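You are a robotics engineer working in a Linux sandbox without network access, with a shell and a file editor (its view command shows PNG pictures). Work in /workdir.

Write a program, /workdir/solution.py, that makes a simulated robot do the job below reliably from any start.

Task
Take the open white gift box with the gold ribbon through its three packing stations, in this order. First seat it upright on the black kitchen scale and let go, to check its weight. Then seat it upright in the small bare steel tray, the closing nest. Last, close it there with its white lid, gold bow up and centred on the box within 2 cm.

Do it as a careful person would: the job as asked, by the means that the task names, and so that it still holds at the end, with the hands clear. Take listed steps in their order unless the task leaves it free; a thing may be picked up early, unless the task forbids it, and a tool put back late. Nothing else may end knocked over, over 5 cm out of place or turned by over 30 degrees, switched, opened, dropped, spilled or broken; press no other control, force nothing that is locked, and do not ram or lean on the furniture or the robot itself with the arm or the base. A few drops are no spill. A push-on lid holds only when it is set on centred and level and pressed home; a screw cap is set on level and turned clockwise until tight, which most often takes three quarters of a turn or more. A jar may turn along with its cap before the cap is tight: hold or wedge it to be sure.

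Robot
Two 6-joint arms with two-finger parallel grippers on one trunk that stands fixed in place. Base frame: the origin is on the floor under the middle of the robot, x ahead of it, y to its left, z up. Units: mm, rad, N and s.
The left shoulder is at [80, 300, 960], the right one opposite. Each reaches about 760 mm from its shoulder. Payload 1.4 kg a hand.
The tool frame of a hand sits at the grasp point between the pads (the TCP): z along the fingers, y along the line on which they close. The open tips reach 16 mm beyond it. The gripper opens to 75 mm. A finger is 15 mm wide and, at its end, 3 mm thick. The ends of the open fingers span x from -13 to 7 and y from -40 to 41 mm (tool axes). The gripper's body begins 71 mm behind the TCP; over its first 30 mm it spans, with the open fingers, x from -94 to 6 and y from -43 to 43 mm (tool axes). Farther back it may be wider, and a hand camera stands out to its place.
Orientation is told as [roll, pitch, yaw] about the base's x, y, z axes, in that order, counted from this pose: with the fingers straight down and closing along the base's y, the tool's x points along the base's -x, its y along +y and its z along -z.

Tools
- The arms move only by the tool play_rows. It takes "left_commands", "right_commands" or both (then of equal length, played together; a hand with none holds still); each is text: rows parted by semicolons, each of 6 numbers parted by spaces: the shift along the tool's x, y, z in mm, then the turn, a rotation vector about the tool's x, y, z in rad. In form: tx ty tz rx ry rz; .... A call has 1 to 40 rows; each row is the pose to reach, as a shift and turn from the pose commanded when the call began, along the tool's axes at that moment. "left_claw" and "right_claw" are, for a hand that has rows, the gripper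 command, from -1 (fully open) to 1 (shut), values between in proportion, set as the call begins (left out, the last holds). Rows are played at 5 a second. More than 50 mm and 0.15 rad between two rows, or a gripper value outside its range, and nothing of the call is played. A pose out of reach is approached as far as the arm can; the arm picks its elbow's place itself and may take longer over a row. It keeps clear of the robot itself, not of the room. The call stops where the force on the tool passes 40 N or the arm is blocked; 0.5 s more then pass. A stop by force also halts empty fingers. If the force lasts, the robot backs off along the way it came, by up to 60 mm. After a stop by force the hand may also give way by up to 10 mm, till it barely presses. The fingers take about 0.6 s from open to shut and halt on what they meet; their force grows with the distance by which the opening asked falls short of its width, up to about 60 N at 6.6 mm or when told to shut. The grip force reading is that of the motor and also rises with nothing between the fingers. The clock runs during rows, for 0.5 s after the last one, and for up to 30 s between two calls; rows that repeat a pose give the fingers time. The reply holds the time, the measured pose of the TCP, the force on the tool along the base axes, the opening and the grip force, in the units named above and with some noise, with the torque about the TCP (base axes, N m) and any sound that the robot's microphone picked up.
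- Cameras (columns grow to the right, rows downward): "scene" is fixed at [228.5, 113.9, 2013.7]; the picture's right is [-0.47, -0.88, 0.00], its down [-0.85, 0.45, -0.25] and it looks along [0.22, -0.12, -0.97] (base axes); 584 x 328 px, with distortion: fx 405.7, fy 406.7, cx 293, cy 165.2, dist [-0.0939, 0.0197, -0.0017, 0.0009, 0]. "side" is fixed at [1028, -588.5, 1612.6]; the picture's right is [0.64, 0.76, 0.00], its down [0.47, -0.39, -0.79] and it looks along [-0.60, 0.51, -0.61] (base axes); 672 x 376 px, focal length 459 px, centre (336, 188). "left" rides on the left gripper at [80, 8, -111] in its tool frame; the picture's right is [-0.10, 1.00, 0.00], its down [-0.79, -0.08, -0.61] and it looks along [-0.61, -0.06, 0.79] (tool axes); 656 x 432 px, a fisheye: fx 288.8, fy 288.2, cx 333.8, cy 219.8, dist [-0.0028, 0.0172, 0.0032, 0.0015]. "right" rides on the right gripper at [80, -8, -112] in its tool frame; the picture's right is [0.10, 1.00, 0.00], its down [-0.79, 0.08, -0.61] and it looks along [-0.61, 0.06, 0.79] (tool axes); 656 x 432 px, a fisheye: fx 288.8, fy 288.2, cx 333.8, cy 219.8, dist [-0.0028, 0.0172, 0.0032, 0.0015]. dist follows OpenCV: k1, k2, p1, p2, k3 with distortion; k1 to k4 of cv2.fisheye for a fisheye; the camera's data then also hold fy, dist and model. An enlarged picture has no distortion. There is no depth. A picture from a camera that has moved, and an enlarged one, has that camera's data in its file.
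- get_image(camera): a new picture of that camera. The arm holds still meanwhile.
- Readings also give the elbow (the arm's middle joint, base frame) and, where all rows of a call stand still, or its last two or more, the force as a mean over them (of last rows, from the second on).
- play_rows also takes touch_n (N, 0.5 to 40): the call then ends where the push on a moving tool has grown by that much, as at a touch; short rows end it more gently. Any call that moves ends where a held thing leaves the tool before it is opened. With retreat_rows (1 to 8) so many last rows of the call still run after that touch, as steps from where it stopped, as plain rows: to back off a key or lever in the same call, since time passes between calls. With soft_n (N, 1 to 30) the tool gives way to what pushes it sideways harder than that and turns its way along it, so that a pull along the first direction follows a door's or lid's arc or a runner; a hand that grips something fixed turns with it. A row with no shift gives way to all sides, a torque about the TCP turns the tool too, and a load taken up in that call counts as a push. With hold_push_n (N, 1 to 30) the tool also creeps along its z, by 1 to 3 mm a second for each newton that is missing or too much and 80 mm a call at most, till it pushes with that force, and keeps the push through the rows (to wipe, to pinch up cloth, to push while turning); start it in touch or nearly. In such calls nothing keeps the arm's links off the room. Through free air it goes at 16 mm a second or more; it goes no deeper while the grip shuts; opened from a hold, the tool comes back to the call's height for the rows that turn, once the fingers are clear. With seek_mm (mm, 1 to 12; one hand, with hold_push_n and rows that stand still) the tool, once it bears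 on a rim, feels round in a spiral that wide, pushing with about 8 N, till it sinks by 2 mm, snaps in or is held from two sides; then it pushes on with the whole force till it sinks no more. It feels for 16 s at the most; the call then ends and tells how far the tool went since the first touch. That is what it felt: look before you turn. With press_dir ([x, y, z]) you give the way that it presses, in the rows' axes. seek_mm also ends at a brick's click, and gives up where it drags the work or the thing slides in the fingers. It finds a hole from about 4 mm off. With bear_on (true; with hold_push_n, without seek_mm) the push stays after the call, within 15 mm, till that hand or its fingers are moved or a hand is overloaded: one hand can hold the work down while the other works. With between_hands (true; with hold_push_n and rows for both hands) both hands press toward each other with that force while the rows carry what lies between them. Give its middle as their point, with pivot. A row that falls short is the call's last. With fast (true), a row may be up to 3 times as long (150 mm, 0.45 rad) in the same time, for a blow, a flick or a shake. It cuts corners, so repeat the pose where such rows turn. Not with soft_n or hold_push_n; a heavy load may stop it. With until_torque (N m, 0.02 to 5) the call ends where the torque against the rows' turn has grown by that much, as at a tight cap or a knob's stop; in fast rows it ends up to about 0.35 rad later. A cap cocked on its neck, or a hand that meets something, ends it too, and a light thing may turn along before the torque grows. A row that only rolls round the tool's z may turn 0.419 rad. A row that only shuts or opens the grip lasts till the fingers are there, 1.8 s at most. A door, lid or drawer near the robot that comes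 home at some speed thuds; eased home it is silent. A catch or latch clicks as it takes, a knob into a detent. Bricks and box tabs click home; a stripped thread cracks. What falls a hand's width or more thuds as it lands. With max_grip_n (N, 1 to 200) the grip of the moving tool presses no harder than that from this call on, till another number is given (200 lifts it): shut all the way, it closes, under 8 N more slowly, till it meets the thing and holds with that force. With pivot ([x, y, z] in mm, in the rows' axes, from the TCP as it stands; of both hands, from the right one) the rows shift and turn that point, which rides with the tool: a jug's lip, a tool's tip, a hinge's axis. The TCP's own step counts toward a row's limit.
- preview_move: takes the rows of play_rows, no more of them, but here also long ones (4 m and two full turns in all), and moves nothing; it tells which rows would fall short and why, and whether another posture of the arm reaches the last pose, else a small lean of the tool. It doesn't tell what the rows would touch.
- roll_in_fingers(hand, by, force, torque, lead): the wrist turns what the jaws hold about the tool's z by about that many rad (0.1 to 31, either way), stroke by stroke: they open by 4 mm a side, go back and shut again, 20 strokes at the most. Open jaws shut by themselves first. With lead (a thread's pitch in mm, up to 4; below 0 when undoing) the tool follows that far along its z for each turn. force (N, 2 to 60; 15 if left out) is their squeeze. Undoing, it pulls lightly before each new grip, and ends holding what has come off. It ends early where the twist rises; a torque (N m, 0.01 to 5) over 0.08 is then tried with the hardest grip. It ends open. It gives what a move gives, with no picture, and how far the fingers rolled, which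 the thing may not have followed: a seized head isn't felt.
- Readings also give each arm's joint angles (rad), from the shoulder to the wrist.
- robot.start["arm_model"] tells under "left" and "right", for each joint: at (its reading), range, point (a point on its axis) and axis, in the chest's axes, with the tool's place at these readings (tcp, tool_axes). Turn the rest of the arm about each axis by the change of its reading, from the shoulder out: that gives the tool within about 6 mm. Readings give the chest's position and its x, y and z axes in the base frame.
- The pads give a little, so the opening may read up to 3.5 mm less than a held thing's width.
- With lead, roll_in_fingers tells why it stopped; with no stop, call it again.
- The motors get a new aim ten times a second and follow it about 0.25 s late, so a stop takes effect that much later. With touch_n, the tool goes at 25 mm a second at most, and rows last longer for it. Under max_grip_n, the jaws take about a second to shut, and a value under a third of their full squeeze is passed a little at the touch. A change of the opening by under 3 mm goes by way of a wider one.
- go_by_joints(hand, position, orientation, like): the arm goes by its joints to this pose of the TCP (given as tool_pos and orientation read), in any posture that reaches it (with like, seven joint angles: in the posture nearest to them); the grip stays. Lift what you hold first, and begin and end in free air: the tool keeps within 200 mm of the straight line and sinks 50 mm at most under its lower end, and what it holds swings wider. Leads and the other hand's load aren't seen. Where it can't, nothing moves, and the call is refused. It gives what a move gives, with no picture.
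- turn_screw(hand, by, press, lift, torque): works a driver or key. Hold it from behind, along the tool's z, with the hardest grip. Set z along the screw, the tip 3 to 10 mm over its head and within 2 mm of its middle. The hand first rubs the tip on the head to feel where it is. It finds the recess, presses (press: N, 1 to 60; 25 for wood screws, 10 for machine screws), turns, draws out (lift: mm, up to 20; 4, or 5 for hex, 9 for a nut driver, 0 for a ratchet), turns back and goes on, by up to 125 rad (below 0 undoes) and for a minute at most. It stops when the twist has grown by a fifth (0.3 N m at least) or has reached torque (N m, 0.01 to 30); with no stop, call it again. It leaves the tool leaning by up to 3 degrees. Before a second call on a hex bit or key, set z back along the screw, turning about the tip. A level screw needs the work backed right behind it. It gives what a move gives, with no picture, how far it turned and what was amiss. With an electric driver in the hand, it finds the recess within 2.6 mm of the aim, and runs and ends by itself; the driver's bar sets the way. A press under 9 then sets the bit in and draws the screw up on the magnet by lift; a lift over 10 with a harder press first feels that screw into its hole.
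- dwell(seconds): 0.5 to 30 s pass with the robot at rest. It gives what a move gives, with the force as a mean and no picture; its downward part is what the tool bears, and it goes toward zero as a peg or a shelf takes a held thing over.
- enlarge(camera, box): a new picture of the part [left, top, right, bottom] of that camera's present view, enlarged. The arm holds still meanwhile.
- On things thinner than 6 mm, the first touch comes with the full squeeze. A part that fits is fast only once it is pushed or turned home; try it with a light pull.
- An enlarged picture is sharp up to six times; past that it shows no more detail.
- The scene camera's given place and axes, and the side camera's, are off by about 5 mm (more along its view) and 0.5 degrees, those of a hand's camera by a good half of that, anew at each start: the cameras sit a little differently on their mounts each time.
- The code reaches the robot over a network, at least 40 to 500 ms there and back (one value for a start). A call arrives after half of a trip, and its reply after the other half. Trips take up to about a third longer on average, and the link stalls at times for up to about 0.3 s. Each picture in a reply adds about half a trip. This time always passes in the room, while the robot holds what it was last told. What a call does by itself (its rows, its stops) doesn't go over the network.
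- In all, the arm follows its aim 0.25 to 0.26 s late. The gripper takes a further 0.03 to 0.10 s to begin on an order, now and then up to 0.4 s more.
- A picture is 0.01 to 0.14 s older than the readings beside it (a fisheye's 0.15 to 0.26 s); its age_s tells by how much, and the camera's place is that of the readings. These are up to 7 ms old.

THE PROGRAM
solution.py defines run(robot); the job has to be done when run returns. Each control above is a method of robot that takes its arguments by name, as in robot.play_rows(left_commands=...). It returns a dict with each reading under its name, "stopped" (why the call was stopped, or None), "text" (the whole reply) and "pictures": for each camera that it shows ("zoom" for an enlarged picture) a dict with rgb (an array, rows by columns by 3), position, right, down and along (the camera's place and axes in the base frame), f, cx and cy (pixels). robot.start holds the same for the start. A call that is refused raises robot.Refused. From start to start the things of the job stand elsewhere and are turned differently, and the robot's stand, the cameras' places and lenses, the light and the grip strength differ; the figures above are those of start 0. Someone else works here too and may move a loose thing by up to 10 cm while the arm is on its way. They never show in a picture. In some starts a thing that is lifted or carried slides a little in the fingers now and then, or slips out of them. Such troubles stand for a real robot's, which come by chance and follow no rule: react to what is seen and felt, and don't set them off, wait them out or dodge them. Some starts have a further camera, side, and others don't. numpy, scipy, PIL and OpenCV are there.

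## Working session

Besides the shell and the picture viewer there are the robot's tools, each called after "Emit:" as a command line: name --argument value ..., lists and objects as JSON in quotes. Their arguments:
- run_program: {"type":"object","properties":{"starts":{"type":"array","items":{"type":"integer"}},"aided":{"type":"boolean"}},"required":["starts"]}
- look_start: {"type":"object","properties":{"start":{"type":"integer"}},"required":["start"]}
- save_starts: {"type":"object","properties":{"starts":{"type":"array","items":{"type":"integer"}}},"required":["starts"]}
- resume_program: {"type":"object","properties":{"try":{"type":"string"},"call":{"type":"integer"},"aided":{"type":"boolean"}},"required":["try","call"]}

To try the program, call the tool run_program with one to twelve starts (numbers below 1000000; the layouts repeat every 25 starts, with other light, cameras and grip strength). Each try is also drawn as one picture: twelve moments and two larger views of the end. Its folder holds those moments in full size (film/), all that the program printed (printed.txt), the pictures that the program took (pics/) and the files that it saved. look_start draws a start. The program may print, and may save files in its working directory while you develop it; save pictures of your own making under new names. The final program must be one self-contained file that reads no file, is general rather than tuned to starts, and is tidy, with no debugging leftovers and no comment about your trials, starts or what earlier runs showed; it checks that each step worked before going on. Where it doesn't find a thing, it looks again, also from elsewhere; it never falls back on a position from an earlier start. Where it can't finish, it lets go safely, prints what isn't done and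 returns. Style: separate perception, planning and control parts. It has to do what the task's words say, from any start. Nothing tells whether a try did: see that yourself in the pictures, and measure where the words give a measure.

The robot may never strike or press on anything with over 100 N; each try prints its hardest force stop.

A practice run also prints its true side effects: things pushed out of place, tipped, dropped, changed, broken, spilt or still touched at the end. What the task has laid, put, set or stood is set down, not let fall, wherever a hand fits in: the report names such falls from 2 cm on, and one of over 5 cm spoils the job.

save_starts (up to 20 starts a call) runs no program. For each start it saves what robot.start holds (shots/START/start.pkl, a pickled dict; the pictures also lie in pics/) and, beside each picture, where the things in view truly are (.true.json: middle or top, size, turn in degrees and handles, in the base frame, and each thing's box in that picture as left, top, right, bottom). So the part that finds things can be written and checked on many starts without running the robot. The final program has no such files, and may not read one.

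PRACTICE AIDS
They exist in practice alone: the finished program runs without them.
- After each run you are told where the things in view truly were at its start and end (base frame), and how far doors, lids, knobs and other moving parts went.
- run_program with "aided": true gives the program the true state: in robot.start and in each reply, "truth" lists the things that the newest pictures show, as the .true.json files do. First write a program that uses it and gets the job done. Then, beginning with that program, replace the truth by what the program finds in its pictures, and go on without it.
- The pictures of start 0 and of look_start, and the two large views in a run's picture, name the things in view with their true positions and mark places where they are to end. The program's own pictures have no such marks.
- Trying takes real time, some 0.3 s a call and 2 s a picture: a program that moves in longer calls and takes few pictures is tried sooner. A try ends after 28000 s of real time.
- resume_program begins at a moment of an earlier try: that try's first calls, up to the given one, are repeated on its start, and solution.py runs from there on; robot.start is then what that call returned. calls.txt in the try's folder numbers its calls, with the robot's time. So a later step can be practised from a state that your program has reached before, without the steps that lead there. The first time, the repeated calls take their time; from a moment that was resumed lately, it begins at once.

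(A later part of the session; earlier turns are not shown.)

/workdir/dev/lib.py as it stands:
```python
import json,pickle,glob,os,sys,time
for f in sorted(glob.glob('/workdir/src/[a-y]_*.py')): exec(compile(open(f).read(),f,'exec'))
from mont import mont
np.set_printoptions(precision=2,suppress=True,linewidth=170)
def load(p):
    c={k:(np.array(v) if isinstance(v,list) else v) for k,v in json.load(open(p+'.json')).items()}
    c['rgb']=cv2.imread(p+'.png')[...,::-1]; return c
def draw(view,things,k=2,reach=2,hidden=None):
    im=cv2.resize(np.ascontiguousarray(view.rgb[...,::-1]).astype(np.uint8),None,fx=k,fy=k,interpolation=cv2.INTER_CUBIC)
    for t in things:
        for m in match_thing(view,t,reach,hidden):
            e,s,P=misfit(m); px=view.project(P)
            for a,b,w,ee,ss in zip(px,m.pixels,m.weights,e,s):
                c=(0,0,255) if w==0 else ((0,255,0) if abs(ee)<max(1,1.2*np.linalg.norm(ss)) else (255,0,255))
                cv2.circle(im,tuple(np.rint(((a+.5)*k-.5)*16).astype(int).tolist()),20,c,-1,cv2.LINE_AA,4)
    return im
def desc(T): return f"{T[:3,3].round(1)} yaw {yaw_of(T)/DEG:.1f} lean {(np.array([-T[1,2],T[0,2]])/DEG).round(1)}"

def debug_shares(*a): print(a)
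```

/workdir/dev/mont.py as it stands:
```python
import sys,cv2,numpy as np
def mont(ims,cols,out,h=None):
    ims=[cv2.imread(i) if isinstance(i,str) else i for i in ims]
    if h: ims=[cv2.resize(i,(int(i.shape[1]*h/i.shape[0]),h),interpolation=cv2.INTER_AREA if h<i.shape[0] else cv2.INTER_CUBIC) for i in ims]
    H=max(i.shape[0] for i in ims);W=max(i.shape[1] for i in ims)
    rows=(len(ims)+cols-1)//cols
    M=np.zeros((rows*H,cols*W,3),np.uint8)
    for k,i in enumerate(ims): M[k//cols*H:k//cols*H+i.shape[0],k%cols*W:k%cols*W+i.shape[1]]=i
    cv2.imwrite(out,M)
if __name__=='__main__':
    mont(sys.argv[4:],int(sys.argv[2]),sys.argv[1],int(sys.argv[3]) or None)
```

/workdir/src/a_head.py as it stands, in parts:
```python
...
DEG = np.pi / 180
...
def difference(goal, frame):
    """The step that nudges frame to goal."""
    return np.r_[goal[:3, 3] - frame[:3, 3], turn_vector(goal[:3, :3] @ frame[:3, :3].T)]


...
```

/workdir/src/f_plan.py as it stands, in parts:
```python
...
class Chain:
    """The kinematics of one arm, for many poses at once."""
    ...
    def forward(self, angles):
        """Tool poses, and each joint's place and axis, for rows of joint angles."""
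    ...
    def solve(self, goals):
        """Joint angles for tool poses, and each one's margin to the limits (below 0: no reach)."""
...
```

Emit:
run_program --starts '[4,10,14,1,3,8,9,11,12,13,16,17]' --aided true

```text
start 4: the program ran to its end; ended at 191 s after 158 calls; force stops 0; side effects: none; picture: runs/012_start4/film.png
truly, at the start (base frame, mm): gift box middle [559.0, 289.0, 958.0], turned -155.0 degrees; kitchen scale pan top [528.0, 100.0, 928.0], turned -90.0 degrees; drip tray top [433.0, -116.0, 912.0], turned 104.0 degrees; box lid middle [466.0, -407.0, 936.0], turned 58.0 degrees; kitchen scale tare button middle [424.0, 45.0, 929.0], slid to -0.0 (shut 0.0, open 2.0); kitchen scale middle [510.0, 100.0, 919.0], turned -90.0 degrees; label drawer middle [537.0, 130.0, 829.0], slid to 0.0 (shut 0.0, open 300.0); tool drawer middle [537.0, -630.0, 829.0], slid to 0.0 (shut 0.0, open 300.0); drip tray middle [436.0, -115.0, 915.0], turned 104.0 degrees; probe thermometer middle [650.0, 610.0, 917.0], turned -90.0 degrees
truly, at the end (base frame, mm): gift box middle [437.0, -114.0, 962.0], turned 104.0 degrees; kitchen scale pan top [528.0, 100.0, 928.0], turned -90.0 degrees; drip tray top [433.0, -116.0, 912.0], turned 104.0 degrees; box lid middle [438.0, -114.0, 1011.0], turned 14.0 degrees; drip tray middle [436.0, -115.0, 915.0], turned 104.0 degrees; kitchen scale tare button middle [424.0, 45.0, 929.0], slid to -0.0 (shut 0.0, open 2.0); kitchen scale middle [510.0, 100.0, 919.0], turned -90.0 degrees
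truly, parts that move: kitchen scale tare button slides from 0 (shut) to 2 (open) mm: -0 at the start, -0 to -0 on the way, -0 at the end; label drawer slides from 0 (shut) to 300 (open) mm: 0 at the start, 0 to 0 on the way, 0 at the end; tool drawer slides from 0 (shut) to 300 (open) mm: 0 at the start, 0 to 0 on the way, 0 at the end; thermometer key slides from 0 (shut) to 2 (open) mm: -0 at the start, -0 to -0 on the way, -0 at the end; dial turns from 0 (shut) to 355 (open) degrees: 0 at the start, 0 to 0 on the way, 0 at the end
Trouble: the left hand does not see the box where it was.

start 10: the program ran to its end; ended at 195 s after 156 calls; force stops 0; side effects: none; picture: runs/012_start10/film.png
truly, at the start (base frame, mm): gift box middle [550.0, 389.0, 958.0], turned 174.0 degrees; kitchen scale pan top [578.0, 100.0, 928.0], turned -90.0 degrees; drip tray top [516.0, -95.0, 912.0], turned 169.0 degrees; box lid middle [527.0, -411.0, 936.0], turned 78.0 degrees; drip tray middle [517.0, -92.0, 915.0], turned 169.0 degrees; kitchen scale tare button middle [474.0, 45.0, 929.0], slid to -0.0 (shut 0.0, open 2.0); wick drawer middle [587.0, 820.0, 829.0], slid to 0.0 (shut 0.0, open 300.0); probe thermometer middle [700.0, 610.0, 917.0], turned -90.0 degrees; tool drawer middle [587.0, -630.0, 829.0], slid to 0.0 (shut 0.0, open 300.0)
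truly, at the end (base frame, mm): gift box middle [523.0, -93.0, 962.0], turned 170.0 degrees; kitchen scale pan top [578.0, 100.0, 928.0], turned -90.0 degrees; drip tray top [516.0, -95.0, 912.0], turned 169.0 degrees; box lid middle [523.0, -94.0, 1011.0], turned 170.0 degrees
truly, parts that move: kitchen scale tare button slides from 0 (shut) to 2 (open) mm: -0 at the start, -0 to -0 on the way, -0 at the end; wick drawer slides from 0 (shut) to 300 (open) mm: 0 at the start, 0 to 0 on the way, 0 at the end; tool drawer slides from 0 (shut) to 300 (open) mm: 0 at the start, 0 to 0 on the way, 0 at the end; label drawer slides from 0 (shut) to 300 (open) mm: 0 at the start, 0 to 0 on the way, 0 at the end; thermometer key slides from 0 (shut) to 2 (open) mm: -0 at the start, -0 to -0 on the way, -0 at the end

start 14: the program ran to its end; ended at 394 s after 202 calls; force stops 0; side effects: none; picture: runs/012_start14/film.png
truly, at the start (base frame, mm): gift box middle [524.0, 152.0, 958.0], turned -44.0 degrees; kitchen scale pan top [628.0, -50.0, 928.0], turned -90.0 degrees; drip tray top [563.0, -274.0, 912.0], turned -12.0 degrees; box lid middle [565.0, -485.0, 936.0], turned 16.0 degrees; drip tray middle [562.0, -277.0, 915.0], turned -12.0 degrees; kitchen scale tare button middle [524.0, -105.0, 929.0], slid to -0.0 (shut 0.0, open 2.0); thermometer key middle [750.0, 362.0, 924.0], slid to -0.0 (shut 0.0, open 2.0); probe thermometer middle [750.0, 460.0, 917.0], turned -90.0 degrees; kitchen scale middle [610.0, -50.0, 919.0], turned -90.0 degrees; label drawer middle [637.0, -20.0, 829.0], slid to 0.0 (shut 0.0, open 300.0); wick drawer middle [637.0, 670.0, 829.0], slid to 0.0 (shut 0.0, open 300.0)
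truly, at the end (base frame, mm): gift box middle [539.0, 134.0, 958.0], turned -44.0 degrees; kitchen scale pan top [628.0, -50.0, 928.0], turned -90.0 degrees; drip tray top [563.0, -274.0, 912.0], turned -12.0 degrees; box lid middle [565.0, -485.0, 936.0], turned 16.0 degrees; kitchen scale middle [610.0, -50.0, 919.0], turned -90.0 degrees; kitchen scale tare button middle [524.0, -105.0, 929.0], slid to -0.0 (shut 0.0, open 2.0); thermometer key middle [750.0, 362.0, 924.0], slid to -0.0 (shut 0.0, open 2.0); probe thermometer middle [750.0, 460.0, 917.0], turned -90.0 degrees; label drawer middle [637.0, -20.0, 829.0], slid to 0.0 (shut 0.0, open 300.0); drip tray middle [562.0, -277.0, 915.0], turned -12.0 degrees
truly, parts that move: kitchen scale tare button slides from 0 (shut) to 2 (open) mm: -0 at the start, -0 to -0 on the way, -0 at the end; thermometer key slides from 0 (shut) to 2 (open) mm: -0 at the start, -0 to -0 on the way, -0 at the end; label drawer slides from 0 (shut) to 300 (open) mm: 0 at the start, 0 to 0 on the way, 0 at the end; wick drawer slides from 0 (shut) to 300 (open) mm: 0 at the start, 0 to 0 on the way, 0 at the end
Trouble: the left hand does not see the scale where it was.
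Trouble: the right arm ended a move early: out of reach.
Trouble: the right arm ended a move early: out of reach.
Trouble: the right arm ended a move early: out of reach.
Trouble: the right arm ended a move early: out of reach.
Trouble: the right hand does not see the box where it was.
Trouble: the right arm ended a move early: out of reach.
Trouble: the right arm ended a move early: out of reach.
Trouble: the left hand does not see the scale where it was.
Trouble: the left hand does not see the scale where it was.
Not done: weigh the box on the scale; seat the box in the tray; close the box with its lid.

start 1: the program ran to its end; ended at 180 s after 145 calls; force stops 0; side effects: none; picture: runs/012_start1/film.png
truly, at the start (base frame, mm): gift box middle [502.0, 472.0, 958.0], turned 153.0 degrees; kitchen scale pan top [578.0, 200.0, 928.0], turned -90.0 degrees; drip tray top [526.0, -43.0, 912.0], turned 122.0 degrees; box lid middle [504.0, -304.0, 936.0], turned 174.0 degrees; drip tray middle [529.0, -41.0, 915.0], turned 122.0 degrees; tool drawer middle [587.0, -530.0, 829.0], slid to 0.0 (shut 0.0, open 300.0)
truly, at the end (base frame, mm): gift box middle [528.0, -42.0, 962.0], turned 122.0 degrees; kitchen scale pan top [578.0, 200.0, 928.0], turned -90.0 degrees; drip tray top [526.0, -43.0, 912.0], turned 122.0 degrees; box lid middle [528.0, -43.0, 1011.0], turned -148.0 degrees; kitchen scale tare button middle [474.0, 145.0, 929.0], slid to -0.0 (shut 0.0, open 2.0); kitchen scale middle [560.0, 200.0, 919.0], turned -90.0 degrees
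truly, parts that move: tool drawer slides from 0 (shut) to 300 (open) mm: 0 at the start, 0 to 0 on the way, 0 at the end; kitchen scale tare button slides from 0 (shut) to 2 (open) mm: -0 at the start, -0 to -0 on the way, -0 at the end; label drawer slides from 0 (shut) to 300 (open) mm: 0 at the start, 0 to 0 on the way, 0 at the end; thermometer key slides from 0 (shut) to 2 (open) mm: -0 at the start, -0 to -0 on the way, -0 at the end

start 3: the program ran to its end; ended at 210 s after 130 calls; force stops 0; side effects: none; picture: runs/012_start3/film.png
truly, at the start (base frame, mm): gift box middle [591.0, 359.0, 958.0], turned 148.0 degrees; kitchen scale pan top [578.0, 150.0, 928.0], turned -90.0 degrees; drip tray top [486.0, -52.0, 912.0], turned 175.0 degrees; box lid middle [493.0, -267.0, 936.0], turned -143.0 degrees; kitchen scale tare button middle [474.0, 95.0, 929.0], slid to -0.0 (shut 0.0, open 2.0); drip tray middle [486.0, -49.0, 915.0], turned 175.0 degrees; kitchen scale middle [560.0, 150.0, 919.0], turned -90.0 degrees; label drawer middle [587.0, 180.0, 829.0], slid to 0.0 (shut 0.0, open 300.0); tool drawer middle [587.0, -580.0, 829.0], slid to 0.0 (shut 0.0, open 300.0)
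truly, at the end (base frame, mm): gift box middle [488.0, -49.0, 962.0], turned 175.0 degrees; kitchen scale pan top [578.0, 150.0, 928.0], turned -90.0 degrees; drip tray top [486.0, -52.0, 912.0], turned 175.0 degrees; box lid middle [488.0, -49.0, 1011.0], turned 175.0 degrees; kitchen scale tare button middle [474.0, 95.0, 929.0], slid to -0.0 (shut 0.0, open 2.0)
truly, parts that move: kitchen scale tare button slides from 0 (shut) to 2 (open) mm: -0 at the start, -0 to -0 on the way, -0 at the end; label drawer slides from 0 (shut) to 300 (open) mm: 0 at the start, 0 to 0 on the way, 0 at the end; tool drawer slides from 0 (shut) to 300 (open) mm: 0 at the start, 0 to 0 on the way, 0 at the end; thermometer key slides from 0 (shut) to 2 (open) mm: -0 at the start, -0 to -0 on the way, -0 at the end

start 8: the program ran to its end; ended at 375 s after 225 calls; force stops 0; side effects: none; picture: runs/012_start8/film.png
truly, at the start (base frame, mm): gift box middle [642.0, 316.0, 958.0], turned 33.0 degrees; kitchen scale pan top [578.0, 100.0, 928.0], turned -90.0 degrees; drip tray top [533.0, -88.0, 912.0], turned -12.0 degrees; box lid middle [487.0, -399.0, 936.0], turned 19.0 degrees; drip tray middle [532.0, -91.0, 915.0], turned -12.0 degrees; kitchen scale tare button middle [474.0, 45.0, 929.0], slid to -0.0 (shut 0.0, open 2.0); kitchen scale middle [560.0, 100.0, 919.0], turned -90.0 degrees; label drawer middle [587.0, 130.0, 829.0], slid to 0.0 (shut 0.0, open 300.0); thermometer key middle [700.0, 512.0, 924.0], slid to -0.0 (shut 0.0, open 2.0)
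truly, at the end (base frame, mm): gift box middle [538.0, -91.0, 962.0], turned -12.0 degrees; kitchen scale pan top [578.0, 100.0, 928.0], turned -90.0 degrees; drip tray top [533.0, -88.0, 912.0], turned -12.0 degrees; box lid middle [539.0, -92.0, 1011.0], turned -12.0 degrees
truly, parts that move: kitchen scale tare button slides from 0 (shut) to 2 (open) mm: -0 at the start, -0 to -0 on the way, -0 at the end; label drawer slides from 0 (shut) to 300 (open) mm: 0 at the start, 0 to 0 on the way, 0 at the end; thermometer key slides from 0 (shut) to 2 (open) mm: -0 at the start, -0 to -0 on the way, -0 at the end; dial turns from 0 (shut) to 355 (open) degrees: 0 at the start, 0 to 0 on the way, 0 at the end; tool drawer slides from 0 (shut) to 300 (open) mm: 0 at the start, 0 to 0 on the way, 0 at the end
Trouble: the left hand does not see the box where it was.
Trouble: the lid does not go down onto the box.

start 9: the program ran to its end; ended at 752 s after 386 calls; force stops 0; side effects: none; picture: runs/012_start9/film.png
truly, at the start (base frame, mm): gift box middle [649.0, 352.0, 958.0], turned -35.0 degrees; kitchen scale pan top [628.0, 150.0, 928.0], turned -90.0 degrees; drip tray top [573.0, -38.0, 912.0], turned -11.0 degrees; box lid middle [521.0, -249.0, 936.0], turned 114.0 degrees; kitchen scale tare button middle [524.0, 95.0, 929.0], slid to -0.0 (shut 0.0, open 2.0); kitchen scale middle [610.0, 150.0, 919.0], turned -90.0 degrees; label drawer middle [637.0, 180.0, 829.0], slid to 0.0 (shut 0.0, open 300.0); drip tray middle [572.0, -41.0, 915.0], turned -11.0 degrees; tool drawer middle [637.0, -580.0, 829.0], slid to 0.0 (shut 0.0, open 300.0)
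truly, at the end (base frame, mm): gift box middle [572.0, -43.0, 962.0], turned -101.0 degrees; kitchen scale pan top [628.0, 150.0, 928.0], turned -90.0 degrees; drip tray top [573.0, -38.0, 912.0], turned -11.0 degrees; box lid middle [573.0, -43.0, 1011.0], turned 170.0 degrees
truly, parts that move: kitchen scale tare button slides from 0 (shut) to 2 (open) mm: -0 at the start, -0 to -0 on the way, -0 at the end; label drawer slides from 0 (shut) to 300 (open) mm: 0 at the start, 0 to 0 on the way, 0 at the end; tool drawer slides from 0 (shut) to 300 (open) mm: 0 at the start, 0 to 0 on the way, 0 at the end; thermometer key slides from 0 (shut) to 2 (open) mm: -0 at the start, -0 to -0 on the way, -0 at the end
Trouble: the left arm ended a move early: out of reach.
Trouble: the right arm ended a move early: out of reach.
Trouble: the right arm ended a move early: out of reach.
Trouble: the right arm ended a move early: out of reach.
Trouble: the right arm ended a move early: out of reach.
Trouble: the right arm ended a move early: out of reach.
Trouble: the right arm ended a move early: out of reach.
Trouble: the right arm ended a move early: out of reach.

start 11: the program ran to its end; ended at 344 s after 209 calls; force stops 0; side effects: none; picture: runs/012_start11/film.png
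truly, at the start (base frame, mm): gift box middle [565.0, 399.0, 958.0], turned -23.0 degrees; kitchen scale pan top [628.0, 150.0, 928.0], turned -90.0 degrees; drip tray top [587.0, -68.0, 912.0], turned -177.0 degrees; box lid middle [604.0, -253.0, 936.0], turned -52.0 degrees; kitchen scale tare button middle [524.0, 95.0, 929.0], slid to -0.0 (shut 0.0, open 2.0); kitchen scale middle [610.0, 150.0, 919.0], turned -90.0 degrees; label drawer middle [637.0, 180.0, 829.0], slid to 0.0 (shut 0.0, open 300.0); drip tray middle [587.0, -65.0, 915.0], turned -177.0 degrees; tool drawer middle [637.0, -580.0, 829.0], slid to 0.0 (shut 0.0, open 300.0)
truly, at the end (base frame, mm): gift box middle [591.0, -70.0, 966.0], turned -86.0 degrees; kitchen scale pan top [628.0, 150.0, 928.0], turned -90.0 degrees; drip tray top [587.0, -68.0, 912.0], turned -177.0 degrees; box lid middle [604.0, -253.0, 936.0], turned -52.0 degrees; kitchen scale tare button middle [524.0, 95.0, 929.0], slid to -0.0 (shut 0.0, open 2.0); kitchen scale middle [610.0, 150.0, 919.0], turned -90.0 degrees; drip tray middle [587.0, -65.0, 915.0], turned -177.0 degrees; label drawer middle [637.0, 180.0, 829.0], slid to 0.0 (shut 0.0, open 300.0); curled label strip middle [782.0, -69.0, 927.0], turned -91.0 degrees
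truly, parts that move: kitchen scale tare button slides from 0 (shut) to 2 (open) mm: -0 at the start, -0 to -0 on the way, -0 at the end; label drawer slides from 0 (shut) to 300 (open) mm: 0 at the start, 0 to 0 on the way, 0 at the end; tool drawer slides from 0 (shut) to 300 (open) mm: 0 at the start, 0 to 0 on the way, 0 at the end; thermometer key slides from 0 (shut) to 2 (open) mm: -0 at the start, -0 to -0 on the way, -0 at the end
Trouble: the left arm ended a move early: stopped in row 3 (left hand): the arm was blocked; the commanded pose is now the measured one.
Trouble: the left arm ended a move early: out of reach.
Trouble: the left arm ended a move early: out of reach.
Trouble: the left arm ended a move early: out of reach.
Trouble: the left arm ended a move early: out of reach.
Trouble: the left hand does not see the box where it was.
Trouble: the left hand does not see the box where it was.
Trouble: the left hand does not see the box where it was.
Trouble: the left hand does not see the box where it was.
Trouble: the left hand does not see the box where it was.
Not done: close the box with its lid.

start 12: the program ran to its end; ended at 481 s after 284 calls; force stops 0; side effects: none; picture: runs/012_start12/film.png
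truly, at the start (base frame, mm): gift box middle [617.0, 340.0, 958.0], turned -120.0 degrees; kitchen scale pan top [578.0, 150.0, 928.0], turned -90.0 degrees; drip tray top [553.0, -35.0, 912.0], turned -179.0 degrees; box lid middle [460.0, -230.0, 936.0], turned -154.0 degrees; kitchen scale tare button middle [474.0, 95.0, 929.0], slid to -0.0 (shut 0.0, open 2.0); kitchen scale middle [560.0, 150.0, 919.0], turned -90.0 degrees; label drawer middle [587.0, 180.0, 829.0], slid to 0.0 (shut 0.0, open 300.0); tool drawer middle [587.0, -580.0, 829.0], slid to 0.0 (shut 0.0, open 300.0); drip tray middle [553.0, -32.0, 915.0], turned -179.0 degrees
truly, at the end (base frame, mm): gift box middle [563.0, -32.0, 962.0], turned -88.0 degrees; kitchen scale pan top [578.0, 150.0, 928.0], turned -90.0 degrees; drip tray top [553.0, -35.0, 912.0], turned -179.0 degrees; box lid middle [563.0, -32.0, 1011.0], turned -177.0 degrees; kitchen scale tare button middle [474.0, 95.0, 929.0], slid to -0.0 (shut 0.0, open 2.0)
truly, parts that move: kitchen scale tare button slides from 0 (shut) to 2 (open) mm: -0 at the start, -0 to -0 on the way, -0 at the end; label drawer slides from 0 (shut) to 300 (open) mm: 0 at the start, 0 to 0 on the way, 0 at the end; tool drawer slides from 0 (shut) to 300 (open) mm: 0 at the start, 0 to 0 on the way, 0 at the end; thermometer key slides from 0 (shut) to 2 (open) mm: -0 at the start, -0 to -0 on the way, -0 at the end
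Trouble: the lid does not go down onto the box.
Trouble: the lid does not go down onto the box.

start 13: the program ran to its end; ended at 718 s after 496 calls; force stops 0; side effects: none; picture: runs/012_start13/film.png
truly, at the start (base frame, mm): gift box middle [606.0, 390.0, 958.0], turned 41.0 degrees; kitchen scale pan top [578.0, 200.0, 928.0], turned -90.0 degrees; drip tray top [525.0, -21.0, 912.0], turned 33.0 degrees; box lid middle [539.0, -276.0, 936.0], turned 16.0 degrees; kitchen scale tare button middle [474.0, 145.0, 929.0], slid to -0.0 (shut 0.0, open 2.0); kitchen scale middle [560.0, 200.0, 919.0], turned -90.0 degrees; label drawer middle [587.0, 230.0, 829.0], slid to 0.0 (shut 0.0, open 300.0); drip tray middle [527.0, -24.0, 915.0], turned 33.0 degrees; tool drawer middle [587.0, -530.0, 829.0], slid to 0.0 (shut 0.0, open 300.0)
truly, at the end (base frame, mm): gift box middle [530.0, -22.0, 962.0], turned -59.0 degrees; kitchen scale pan top [578.0, 200.0, 928.0], turned -90.0 degrees; drip tray top [526.0, -22.0, 912.0], turned 33.0 degrees; box lid middle [530.0, -22.0, 1011.0], turned 31.0 degrees; kitchen scale tare button middle [474.0, 145.0, 929.0], slid to -0.0 (shut 0.0, open 2.0); kitchen scale middle [560.0, 200.0, 919.0], turned -90.0 degrees
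truly, parts that move: kitchen scale tare button slides from 0 (shut) to 2 (open) mm: -0 at the start, -0 to -0 on the way, -0 at the end; label drawer slides from 0 (shut) to 300 (open) mm: 0 at the start, 0 to 0 on the way, 0 at the end; tool drawer slides from 0 (shut) to 300 (open) mm: 0 at the start, 0 to 0 on the way, 0 at the end; dial turns from 0 (shut) to 355 (open) degrees: 0 at the start, 0 to 0 on the way, 0 at the end; thermometer key slides from 0 (shut) to 2 (open) mm: -0 at the start, -0 to -0 on the way, -0 at the end
Trouble: the box does not go down onto the scale.
Trouble: the right arm ended a move early: out of reach.
Trouble: the right arm ended a move early: out of reach.
Trouble: the right arm ended a move early: out of reach.
Trouble: the lid does not go down onto the box.
Trouble: the right arm ended a move early: stopped in row 11 (right hand): the held thing left the tool; the commanded pose is now the measured one.
Trouble: the right hand does not see the lid where it was.
Trouble: the right arm ended a move early: out of reach.
Trouble: the right arm ended a move early: out of reach.

start 16: the program ran to its end; ended at 314 s after 237 calls; force stops 0; side effects: none; picture: runs/012_start16/film.png
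truly, at the start (base frame, mm): gift box middle [504.0, 351.0, 958.0], turned 105.0 degrees; kitchen scale pan top [578.0, 150.0, 928.0], turned -90.0 degrees; drip tray top [507.0, -58.0, 912.0], turned 154.0 degrees; box lid middle [468.0, -321.0, 936.0], turned 46.0 degrees; tool drawer middle [587.0, -580.0, 829.0], slid to 0.0 (shut 0.0, open 300.0)
truly, at the end (base frame, mm): gift box middle [512.0, -56.0, 962.0], turned 64.0 degrees; kitchen scale pan top [578.0, 150.0, 928.0], turned -90.0 degrees; drip tray top [507.0, -58.0, 912.0], turned 154.0 degrees; box lid middle [512.0, -56.0, 1011.0], turned 64.0 degrees; kitchen scale tare button middle [474.0, 95.0, 929.0], slid to -0.0 (shut 0.0, open 2.0)
truly, parts that move: tool drawer slides from 0 (shut) to 300 (open) mm: 0 at the start, 0 to 0 on the way, 0 at the end; kitchen scale tare button slides from 0 (shut) to 2 (open) mm: -0 at the start, -0 to -0 on the way, -0 at the end; label drawer slides from 0 (shut) to 300 (open) mm: 0 at the start, 0 to 0 on the way, 0 at the end; thermometer key slides from 0 (shut) to 2 (open) mm: -0 at the start, -0 to -0 on the way, -0 at the end
Trouble: the lid does not go down onto the box.

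start 17: the program ran to its end; ended at 206 s after 175 calls; force stops 0; side effects: none; picture: runs/012_start17/film.png
truly, at the start (base frame, mm): gift box middle [520.0, 321.0, 958.0], turned -52.0 degrees; kitchen scale pan top [578.0, 100.0, 928.0], turned -90.0 degrees; drip tray top [529.0, -113.0, 912.0], turned 1.0 degrees; box lid middle [498.0, -443.0, 936.0], turned -142.0 degrees; drip tray middle [529.0, -116.0, 915.0], turned 1.0 degrees; kitchen scale tare button middle [474.0, 45.0, 929.0], slid to -0.0 (shut 0.0, open 2.0); kitchen scale middle [560.0, 100.0, 919.0], turned -90.0 degrees; label drawer middle [587.0, 130.0, 829.0], slid to 0.0 (shut 0.0, open 300.0); tool drawer middle [587.0, -630.0, 829.0], slid to 0.0 (shut 0.0, open 300.0)
truly, at the end (base frame, mm): gift box middle [532.0, -116.0, 962.0], turned -89.0 degrees; kitchen scale pan top [578.0, 100.0, 928.0], turned -90.0 degrees; drip tray top [529.0, -113.0, 912.0], turned 1.0 degrees; box lid middle [532.0, -116.0, 1011.0], turned -179.0 degrees
truly, parts that move: kitchen scale tare button slides from 0 (shut) to 2 (open) mm: -0 at the start, -0 to -0 on the way, -0 at the end; label drawer slides from 0 (shut) to 300 (open) mm: 0 at the start, 0 to 0 on the way, 0 at the end; tool drawer slides from 0 (shut) to 300 (open) mm: 0 at the start, 0 to 0 on the way, 0 at the end; dial turns from 0 (shut) to 355 (open) degrees: 0 at the start, 0 to 0 on the way, 0 at the end; thermometer key slides from 0 (shut) to 2 (open) mm: -0 at the start, -0 to -0 on the way, -0 at the end
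Trouble: the left hand does not see the box where it was.
```

```bash
cd /workdir; for s in 14 9 11 13; do echo == $s; grep -E 'TEXT|TROUBLE|STOPPED' runs/012_start$s/debug.txt | cut -c1-330 | head -14; done
```

```text
== 14
[19] TROUBLE the left hand does not see the scale where it was 
[39] TEXT ['right hand out of reach, approached as far as the arm can: row 4 (row 4: the arm is stretched; short by 7.0 mm and 0.0 rad)']
[40] TEXT ['right hand out of reach, approached as far as the arm can: row 1 (row 1: the arm is stretched; short by 7.0 mm and 0.035 rad)']
[46] TROUBLE the right arm ended a move early: out of reach 
[62] TEXT ['right hand out of reach, approached as far as the arm can: row 4 (row 4: the arm is stretched; short by 4.0 mm and 0.0 rad)']
[63] TEXT ['right hand out of reach, approached as far as the arm can: row 2 (row 2: the arm is stretched; short by 3.0 mm and 0.0 rad)']
[69] TROUBLE the right arm ended a move early: out of reach 
[90] TEXT ['right hand out of reach, approached as far as the arm can: row 4 (row 4: the arm is stretched; short by 5.0 mm and 0.0 rad)']
[91] TEXT ['right hand out of reach, approached as far as the arm can: row 5 (row 5: the arm is stretched; short by 4.0 mm and 0.0 rad)']
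[97] TROUBLE the right arm ended a move early: out of reach 
[114] TEXT ['right hand out of reach, approached as far as the arm can: row 4 (row 4: the arm is stretched; short by 12.0 mm and 0.0 rad)']
[115] TEXT ['right hand out of reach, approached as far as the arm can: row 6 (row 6: the arm is stretched; short by 6.0 mm and 0.0 rad)']
[121] TROUBLE the right arm ended a move early: out of reach 
[138] TROUBLE the right hand does not see the box where it was 
== 9
[71] TEXT ["left hand out of reach, approached as far as the arm can: row 3 (row 3: the arm can't take that pose from this posture; short by 4.0 mm and 0.0 rad)"]
[78] TROUBLE the left arm ended a move early: out of reach 
[142] TEXT ["right hand out of reach, approached as far as the arm can: row 2 (row 2: the arm can't take that pose from this posture; short by 9.0 mm and 0.0 rad)"]
[149] TROUBLE the right arm ended a move early: out of reach 
[175] TEXT ["right hand out of reach, approached as far as the arm can: row 4 (row 4: the arm can't take that pose from this posture; short by 4.0 mm and 0.0 rad)"]
[182] TROUBLE the right arm ended a move early: out of reach 
[202] TEXT ["right hand out of reach, approached as far as the arm can: row 17 (row 17: the arm can't take that pose from this posture; short by 13.0 mm and 0.035 rad)"]
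[209] TROUBLE the right arm ended a move early: out of reach 
[235] TEXT ["right hand out of reach, approached as far as the arm can: row 3 (row 3: the arm can't take that pose from this posture; short by 8.0 mm and 0.0 rad)"]
[242] TROUBLE the right arm ended a move early: out of reach 
[266] TEXT ["right hand out of reach, approached as far as the arm can: row 3 (row 3: the arm can't take that pose from this posture; short by 5.0 mm and 0.0 rad)"]
[273] TROUBLE the right arm ended a move early: out of reach 
[294] TEXT ["right hand out of reach, approached as far as the arm can: row 3 (row 3: the arm can't take that pose from this posture; short by 9.0 mm and 0.0 rad)"]
[301] TROUBLE the right arm ended a move early: out of reach 
== 11
[35] STOPPED stopped in row 3 (left hand): the arm was blocked; the commanded pose is now the measured one
[36] TEXT ['stops so far: 1']
[37] TEXT ['stops so far: 1']
[38] TEXT ['stops so far: 1']
[39] TEXT ['stops so far: 1']
[40] TEXT ['stops so far: 1']
[41] TEXT ['stops so far: 1']
[42] TEXT ['stops so far: 1']
[42] TROUBLE the left arm ended a move early: stopped in row 3 (left hand): the arm was blocked; the commanded pose is now the measured one 
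[43] TEXT ['stops so far: 1']
[48] TEXT ['stops so far: 1']
[49] TEXT ['stops so far: 1']
[51] TEXT ['stops so far: 1']
[53] TEXT ['stops so far: 1']
== 13
[83] TROUBLE the box does not go down onto the scale 
[197] TEXT ["right hand out of reach, approached as far as the arm can: row 3 (row 3: the arm can't take that pose from this posture; short by 8.0 mm and 0.0 rad)"]
[204] TROUBLE the right arm ended a move early: out of reach 
[227] TEXT ["right hand out of reach, approached as far as the arm can: row 3 (row 3: the arm can't take that pose from this posture; short by 8.0 mm and 0.0 rad)"]
[234] TROUBLE the right arm ended a move early: out of reach 
[255] TEXT ["right hand out of reach, approached as far as the arm can: row 3 (row 3: the arm can't take that pose from this posture; short by 8.0 mm and 0.0 rad)"]
[262] TROUBLE the right arm ended a move early: out of reach 
[351] TROUBLE the lid does not go down onto the box 
[370] STOPPED stopped in row 11 (right hand): the held thing left the tool; the commanded pose is now the measured one
[374] TROUBLE the right arm ended a move early: stopped in row 11 (right hand): the held thing left the tool; the commanded pose is now the measured one 
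[388] TROUBLE the right hand does not see the lid where it was 
[410] TEXT ["right hand out of reach, approached as far as the arm can: row 3 (row 3: the arm can't take that pose from this posture; short by 4.0 mm and 0.0 rad)"]
[417] TROUBLE the right arm ended a move early: out of reach 
[439] TEXT ["right hand out of reach, approached as far as the arm can: row 2 (row 2: the arm can't take that pose from this posture; short by 6.0 mm and 0.0 rad)"]
```

```bash
cd /workdir; cat > dev/t10.py <<'EOF'
from lib import *
run,s=sys.argv[1],sys.argv[2]
d=pickle.load(open(f'shots/{s}/start.pkl','rb'))
PL=pickle.load(open(f'runs/{run}/plays.pkl','rb'))
ch={h:Chain(d,h) for h in ('left','right')}
if len(sys.argv)==3: print(ch['left'].limits.T, ch['right'].limits.T, ch['left'].points)
calls=[int(a) for a in sys.argv[3:]]
for n,side,cmd,rd,ang,f in PL:
    if n in calls:
        a,m=ch[side].solve([rd]); fk=ch[side].forward(np.array([ang]))[0][0]
        print(n,side,'rd',rd[:3,3].round(0),'tilt',round(np.arccos(-rd[2,2])/DEG),'hd',round(np.arctan2(rd[1,2],rd[0,2])/DEG),'ang',ang,'ik',a[0],m,'lag',difference(rd,cmd)[:3].round(1),'f',f)
EOF
python3 dev/t10.py 012_start9 9; python3 dev/t10.py 012_start9 9 69 70 71 72 140 141 142 173 175 200 202; echo; python3 dev/t10.py 012_start13 13 195 197 227; echo; python3 dev/t10.py 012_start14 14 36 37 38 39 40 41;  grep -v 'confirm .* True' runs/012_start9/debug.txt | sed -n '12,40p' | cut -c1-230
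```

```text
[[-2.58 -1.54  0.4  -1.54  0.03 -2.06]
 [ 3.02  2.06  3.05  1.54  3.11  2.06]] [[-2.58 -1.54  0.4  -1.54  0.03 -2.06]
 [ 3.02  2.06  3.05  1.54  3.11  2.06]] [[  59.8  300.1  919.1]
 [  79.8  300.2  960. ]
 [ 116.7  300.3 1221.4]
 [ 349.6  301.3 1124.7]
 [ 389.7  301.5 1051. ]
 [ 350.5  301.5 1015.4]]
70 left rd [ 583.   28. 1037.] tilt 48 hd -13 ang [0.53 0.79 0.68 0.86 1.8  0.21] ik [0.53 0.79 0.67 0.86 1.8  0.21] [0.27] lag [-1.9  3.5 -1.3] f [-8.8, 6.4, -5.2]
71 left rd [ 581.   25. 1060.] tilt 49 hd -12 ang [0.54 0.9  0.37 1.05 1.82 0.23] ik [0.54 0.9  0.37 1.05 1.82 0.23] [-0.03] lag [0. 0. 0.] f [-3.8, 2.3, -1.7]
72 left rd [ 626.  212. 1024.] tilt 47 hd -1 ang [0.18 0.66 0.95 0.72 1.69 0.11] ik [0.18 0.66 0.95 0.72 1.69 0.11] [0.55] lag [ -4.9  -3.1 -12.7] f [10.7, -2.8, 2.5]
141 right rd [ 575.  -47. 1090.] tilt 54 hd -5 ang [0.57 0.84 0.39 1.08 2.08 0.48] ik [0.57 0.84 0.4  1.08 2.08 0.48] [0.] lag [ 0.2 -3.9  3.4] f [-6.2, -4.6, -3.3]
142 right rd [ 574.  -46. 1093.] tilt 54 hd -5 ang [0.57 0.87 0.32 1.12 2.09 0.48] ik [0.57 0.87 0.33 1.11 2.09 0.48] [-0.07] lag [0. 0. 0.] f [-3.0, -2.3, -1.3]
175 right rd [ 571.  -42. 1103.] tilt 56 hd -6 ang [0.59 0.84 0.36 1.08 2.13 0.44] ik [0.6  0.85 0.35 1.09 2.13 0.44] [-0.05] lag [0. 0. 0.] f [-1.6, -2.2, -0.9]
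202 right rd [ 571.  -57. 1090.] tilt 52 hd -7 ang [0.56 0.88 0.3  1.18 2.09 0.53] ik [0.56 0.88 0.29 1.18 2.09 0.53] [-0.11] lag [0. 0. 0.] f [-2.7, -3.2, -0.9]

197 right rd [ 525.  -27. 1122.] tilt 48 hd 39 ang [ 0.5   0.77  0.32  1.23  1.44 -0.15] ik [ 0.5   0.77  0.31  1.24  1.44 -0.15] [-0.09] lag [0. 0. 0.] f [-3.2, -2.9, -2.1]
227 right rd [ 527.  -26. 1132.] tilt 50 hd 38 ang [ 0.5   0.73  0.36  1.18  1.44 -0.13] ik [ 0.5   0.73  0.37  1.18  1.44 -0.14] [-0.03] lag [0. 0. 0.] f [-6.1, -4.4, -4.5]

36 right rd [579. 101. 977.] tilt 57 hd 48 ang [ 0.61  0.94  0.76  0.47  1.38 -0.07] ik [ 0.61  0.93  0.76  0.47  1.38 -0.07] [0.36] lag [  1.7  -2.  -13.3] f [9.0, 6.7, 0.0]
37 right rd [579. 102. 983.] tilt 57 hd 48 ang [ 0.62  0.93  0.75  0.47  1.38 -0.07] ik [ 0.62  0.93  0.76  0.47  1.38 -0.07] [0.36] lag [  0.8  -0.8 -14. ] f [-4.9, -4.8, -3.1]
38 right rd [579. 102. 986.] tilt 57 hd 48 ang [ 0.62  0.93  0.75  0.47  1.38 -0.07] ik [ 0.62  0.93  0.75  0.48  1.38 -0.06] [0.35] lag [  1.1  -1.  -11.4] f [6.0, 3.1, 0.7]
39 right rd [ 577.  101. 1045.] tilt 59 hd 48 ang [ 0.62  1.05  0.28  0.79  1.38 -0.07] ik [ 0.62  1.03  0.33  0.76  1.38 -0.06] [-0.07] lag [0. 0. 0.] f [-2.6, -2.1, 1.7]
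40 right rd [ 575.  100. 1025.] tilt 56 hd 49 ang [ 0.62  1.09  0.26  0.82  1.38 -0.07] ik [ 0.61  1.09  0.25  0.82  1.38 -0.06] [-0.15] lag [0. 0. 0.] f [1.6, 0.5, -2.0]
41 right rd [577. 102. 987.] tilt 58 hd 48 ang [ 0.62  0.89  0.83  0.42  1.38 -0.07] ik [ 0.62  0.89  0.83  0.42  1.38 -0.06] [0.43] lag [ 2.5  2.3 11.4] f [5.5, 3.6, 1.3]
[50] done box [628.7 147.7 929.1] y-0.0 l[ 0.5 -0.2] off [1.8 0.4 1.9] [1.   0.98 0.93 0.85]x1 | T ([630.0, 147.0, 976.0], -90.0, 0, 928.0) | lag [ 3.2  0.6 -0.3] w 74.9 g [ 3. 67. 65.] 50.6
[58] sight right tray True tries 1 [0.95 0.21 0.97 0.45]x1 shift [-2.  -1.6  1.7] twist [ 1.1 -0.6 -2.8]
[60] sight left box True tries 1 [0.95 0.78 1.   0.  ]x1 shift [ 2.4 -0.4 -2.9] twist [-1.4 -0.2 -1.1]
[62] sight left box True tries 1 [0.94]x1 shift [ 1.5 -3.5 -2.8] twist [-1.3 -0.2 -1.1]
[64] sight left box True tries 1 [0.96]x1 shift [ 1.1 -3.4 -3.5] twist [-1.1 -0.6 -1.3]
[65] at grasp box [628.5 147.  928. ] y-0.1 l[ 0. -0.] off [ 35.2 209.3  14. ]  | T ([630.0, 147.0, 976.0], -90.0, 0, 928.0) | lag [-2.9 -1.6  1.3] w 74.9 g [ 0. 64. 67.] 50.0
[66] gripped box [628.5 147.  928. ] y-0.1 l[ 0. -0.] off [ 35.2 209.3  14. ]  | T ([630.0, 147.0, 977.0], -90.0, 0, 928.0) | lag [-0.1 -1.6  3.7] w 2.4 g [ 1. 63. 68.] 50.3
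[69] watch box [626.7 146.8 961.3] y-0.5 l[ 0.5 -0.8] off [ 32.8 208.2  48.8] [1.   0.93 1.   0.97]x1 | T ([627.0, 147.0, 1010.0], -90.0, 1, 960.0) | lag [-2.6 -1.  -1.3] w 2.6 g [ 4. 65. 71.] 49.3
[71] TEXT ["left hand out of reach, approached as far as the arm can: row 3 (row 3: the arm can't take that pose from this posture; short by 4.0 mm and 0.0 rad)"]
[78] TROUBLE the left arm ended a move early: out of reach 
[86] sight right tray True tries 1 [0.95 0.2  0.95 0.42]x1 shift [-1.1 -1.9  2.3] twist [ 1.  -0.5 -2.7]
[88] sight left box True tries 1 [0.98 0.65 1.   0.  ]x1 shift [ 2.4  0.1 -3. ] twist [-1.4 -0.1 -1.1]
[90] sight left box True tries 1 [0.94]x1 shift [ 1.2 -3.2 -2.5] twist [-1.4 -0.3 -1. ]
[92] sight left box True tries 1 [0.91]x1 shift [ 1.4 -3.2 -2.8] twist [-1.1 -0.6 -1.2]
[97] at grasp box [630.8 143.  928. ] y1.0 l[ 0. -0.] off [ 39.7 207.2  14. ]  | T ([632.0, 143.0, 976.0], -89.0, 0, 928.0) | lag [-0.8 -4.8 -8.3] w 74.9 g [ 0. 64. 67.] 50.0
[98] gripped box [630.8 143.  928. ] y1.0 l[ 0. -0.] off [ 39.7 207.2  14. ]  | T ([632.0, 144.0, 977.0], -89.0, 0, 928.0) | lag [-0.9 -4.4 -8. ] w 2.4 g [ 1. 64. 68.] 50.0
[101] watch box [628.5 144.1 974. ] y0.9 l[ 0.3 -0.3] off [ 37.1 207.8  60.7] [1.   0.95 1.   0.97]x1 | T ([630.0, 145.0, 1022.0], -89.0, 0, 973.0) | lag [-3.4 -3.5 -2.7] w 2.4 g [ 1. 65. 67.] 49.9
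[105] watch box [565.5 -42.9 942.9] y-10.4 l[1.6 1.1] off [ 4.7  3.1 32.1] [1.   0.95 1.   0.96]x1 | T ([568.0, -44.0, 992.0], -100.0, 2, 940.0) | lag [ -2.2  -3.5 -13.4] w 2.4 g [ 2. 65. 69.] 49.7
[108] watch box [569.6 -41.1 926.7] y-11.1 l[0.  0.4] off [ 0.8  0.3 13.2] [1.   0.96 1.   0.96]x1 | T ([572.0, -41.0, 975.0], -101.0, 1, 926.0) | lag [ -1.9  -3.3 -15.8] w 2.4 g [ 2. 65. 69.] 49.8
[111] watch box [569.5 -41.2 919.6] y-11.0 l[-0.1  0.3] off [0.9 0.4 6.1] [1.   0.97 1.   0.97]x1 | T ([572.0, -41.0, 969.0], -101.0, 1, 919.0) | lag [ -2.1  -3.  -13.8] w 2.4 g [ 2. 65. 70.] 49.8
[114] watch box [571.7 -42.4 914.6] y-11.0 l[-0.6 -0.4] off [1.7 1.2 1.8] [1.   0.97 1.   0.94]x1 | T ([573.0, -42.0, 964.0], -101.0, 1, 914.0) | lag [-0.8 -3.8 -9.1] w 2.4 g [ 2. 65. 69.] 49.7
[121] done box [571.4 -40.4 913.3] y-10.8 l[ 0.1 -0.1] off [ 1.2  1.  -0.5] [1.   0.96 1.   0.96]x1 | T ([573.0, -41.0, 962.0], -100.0, 0, 914.0) | lag [-1.2 -5.1 -3.6] w 74.9 g [ 2. 65. 69.] 49.7
[129] sight left box True tries 1 [0.84 0.98 1.   0.8 ]x1 shift [ 2.  -3.9 -4.2] twist [-1.1  1.5 -1.1]
[131] sight right lid True tries 9 [0.75 0.   0.08 0.97]x4 shift [-7.9  5.3  1.3] twist [-0.5 -0.  -1.2]
[133] sight right lid True tries 1 [0.85]x1 shift [-6.5  0.8  0. ] twist [-0.8 -0.3 -1.2]
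[135] sight right lid True tries 1 [0.86]x1 shift [-7.4  0.2  0.6] twist [-0.5 -0.1 -1.3]
[136] at grasp lid [ 518.1 -248.4  910. ] y113.4 l[0. 0.] off [ 61.2 262.5 -75. ]  | T ([521.0, -249.0, 936.0], 114.0, 0, 910.0) | lag [0.  1.6 7. ] w 74.9 g [ 5.  1. 44.] 55.0
[137] gripped lid [ 518.1 -248.4  910. ] y113.4 l[0. 0.] off [ 61.2 262.5 -75. ]  | T ([524.0, -246.0, 936.0], 126.0, 0, 910.0) | lag [1.5 1.7 5.4] w 16.6 g [ 5.  1. 44.] 55.0
[140] watch lid [ 516.9 -248.  1046.5] y126.6 l[-1.9  0.8] off [ 76.2 275.7  64.8] [0.88 0.64 0.99 0.91]x4 | T ([520.0, -248.0, 1072.0], 126.0, 1, 1045.0) | lag [-1.8 -0.3  0.7] w 16.6 g [ 3.  4. 42.] 53.9
```

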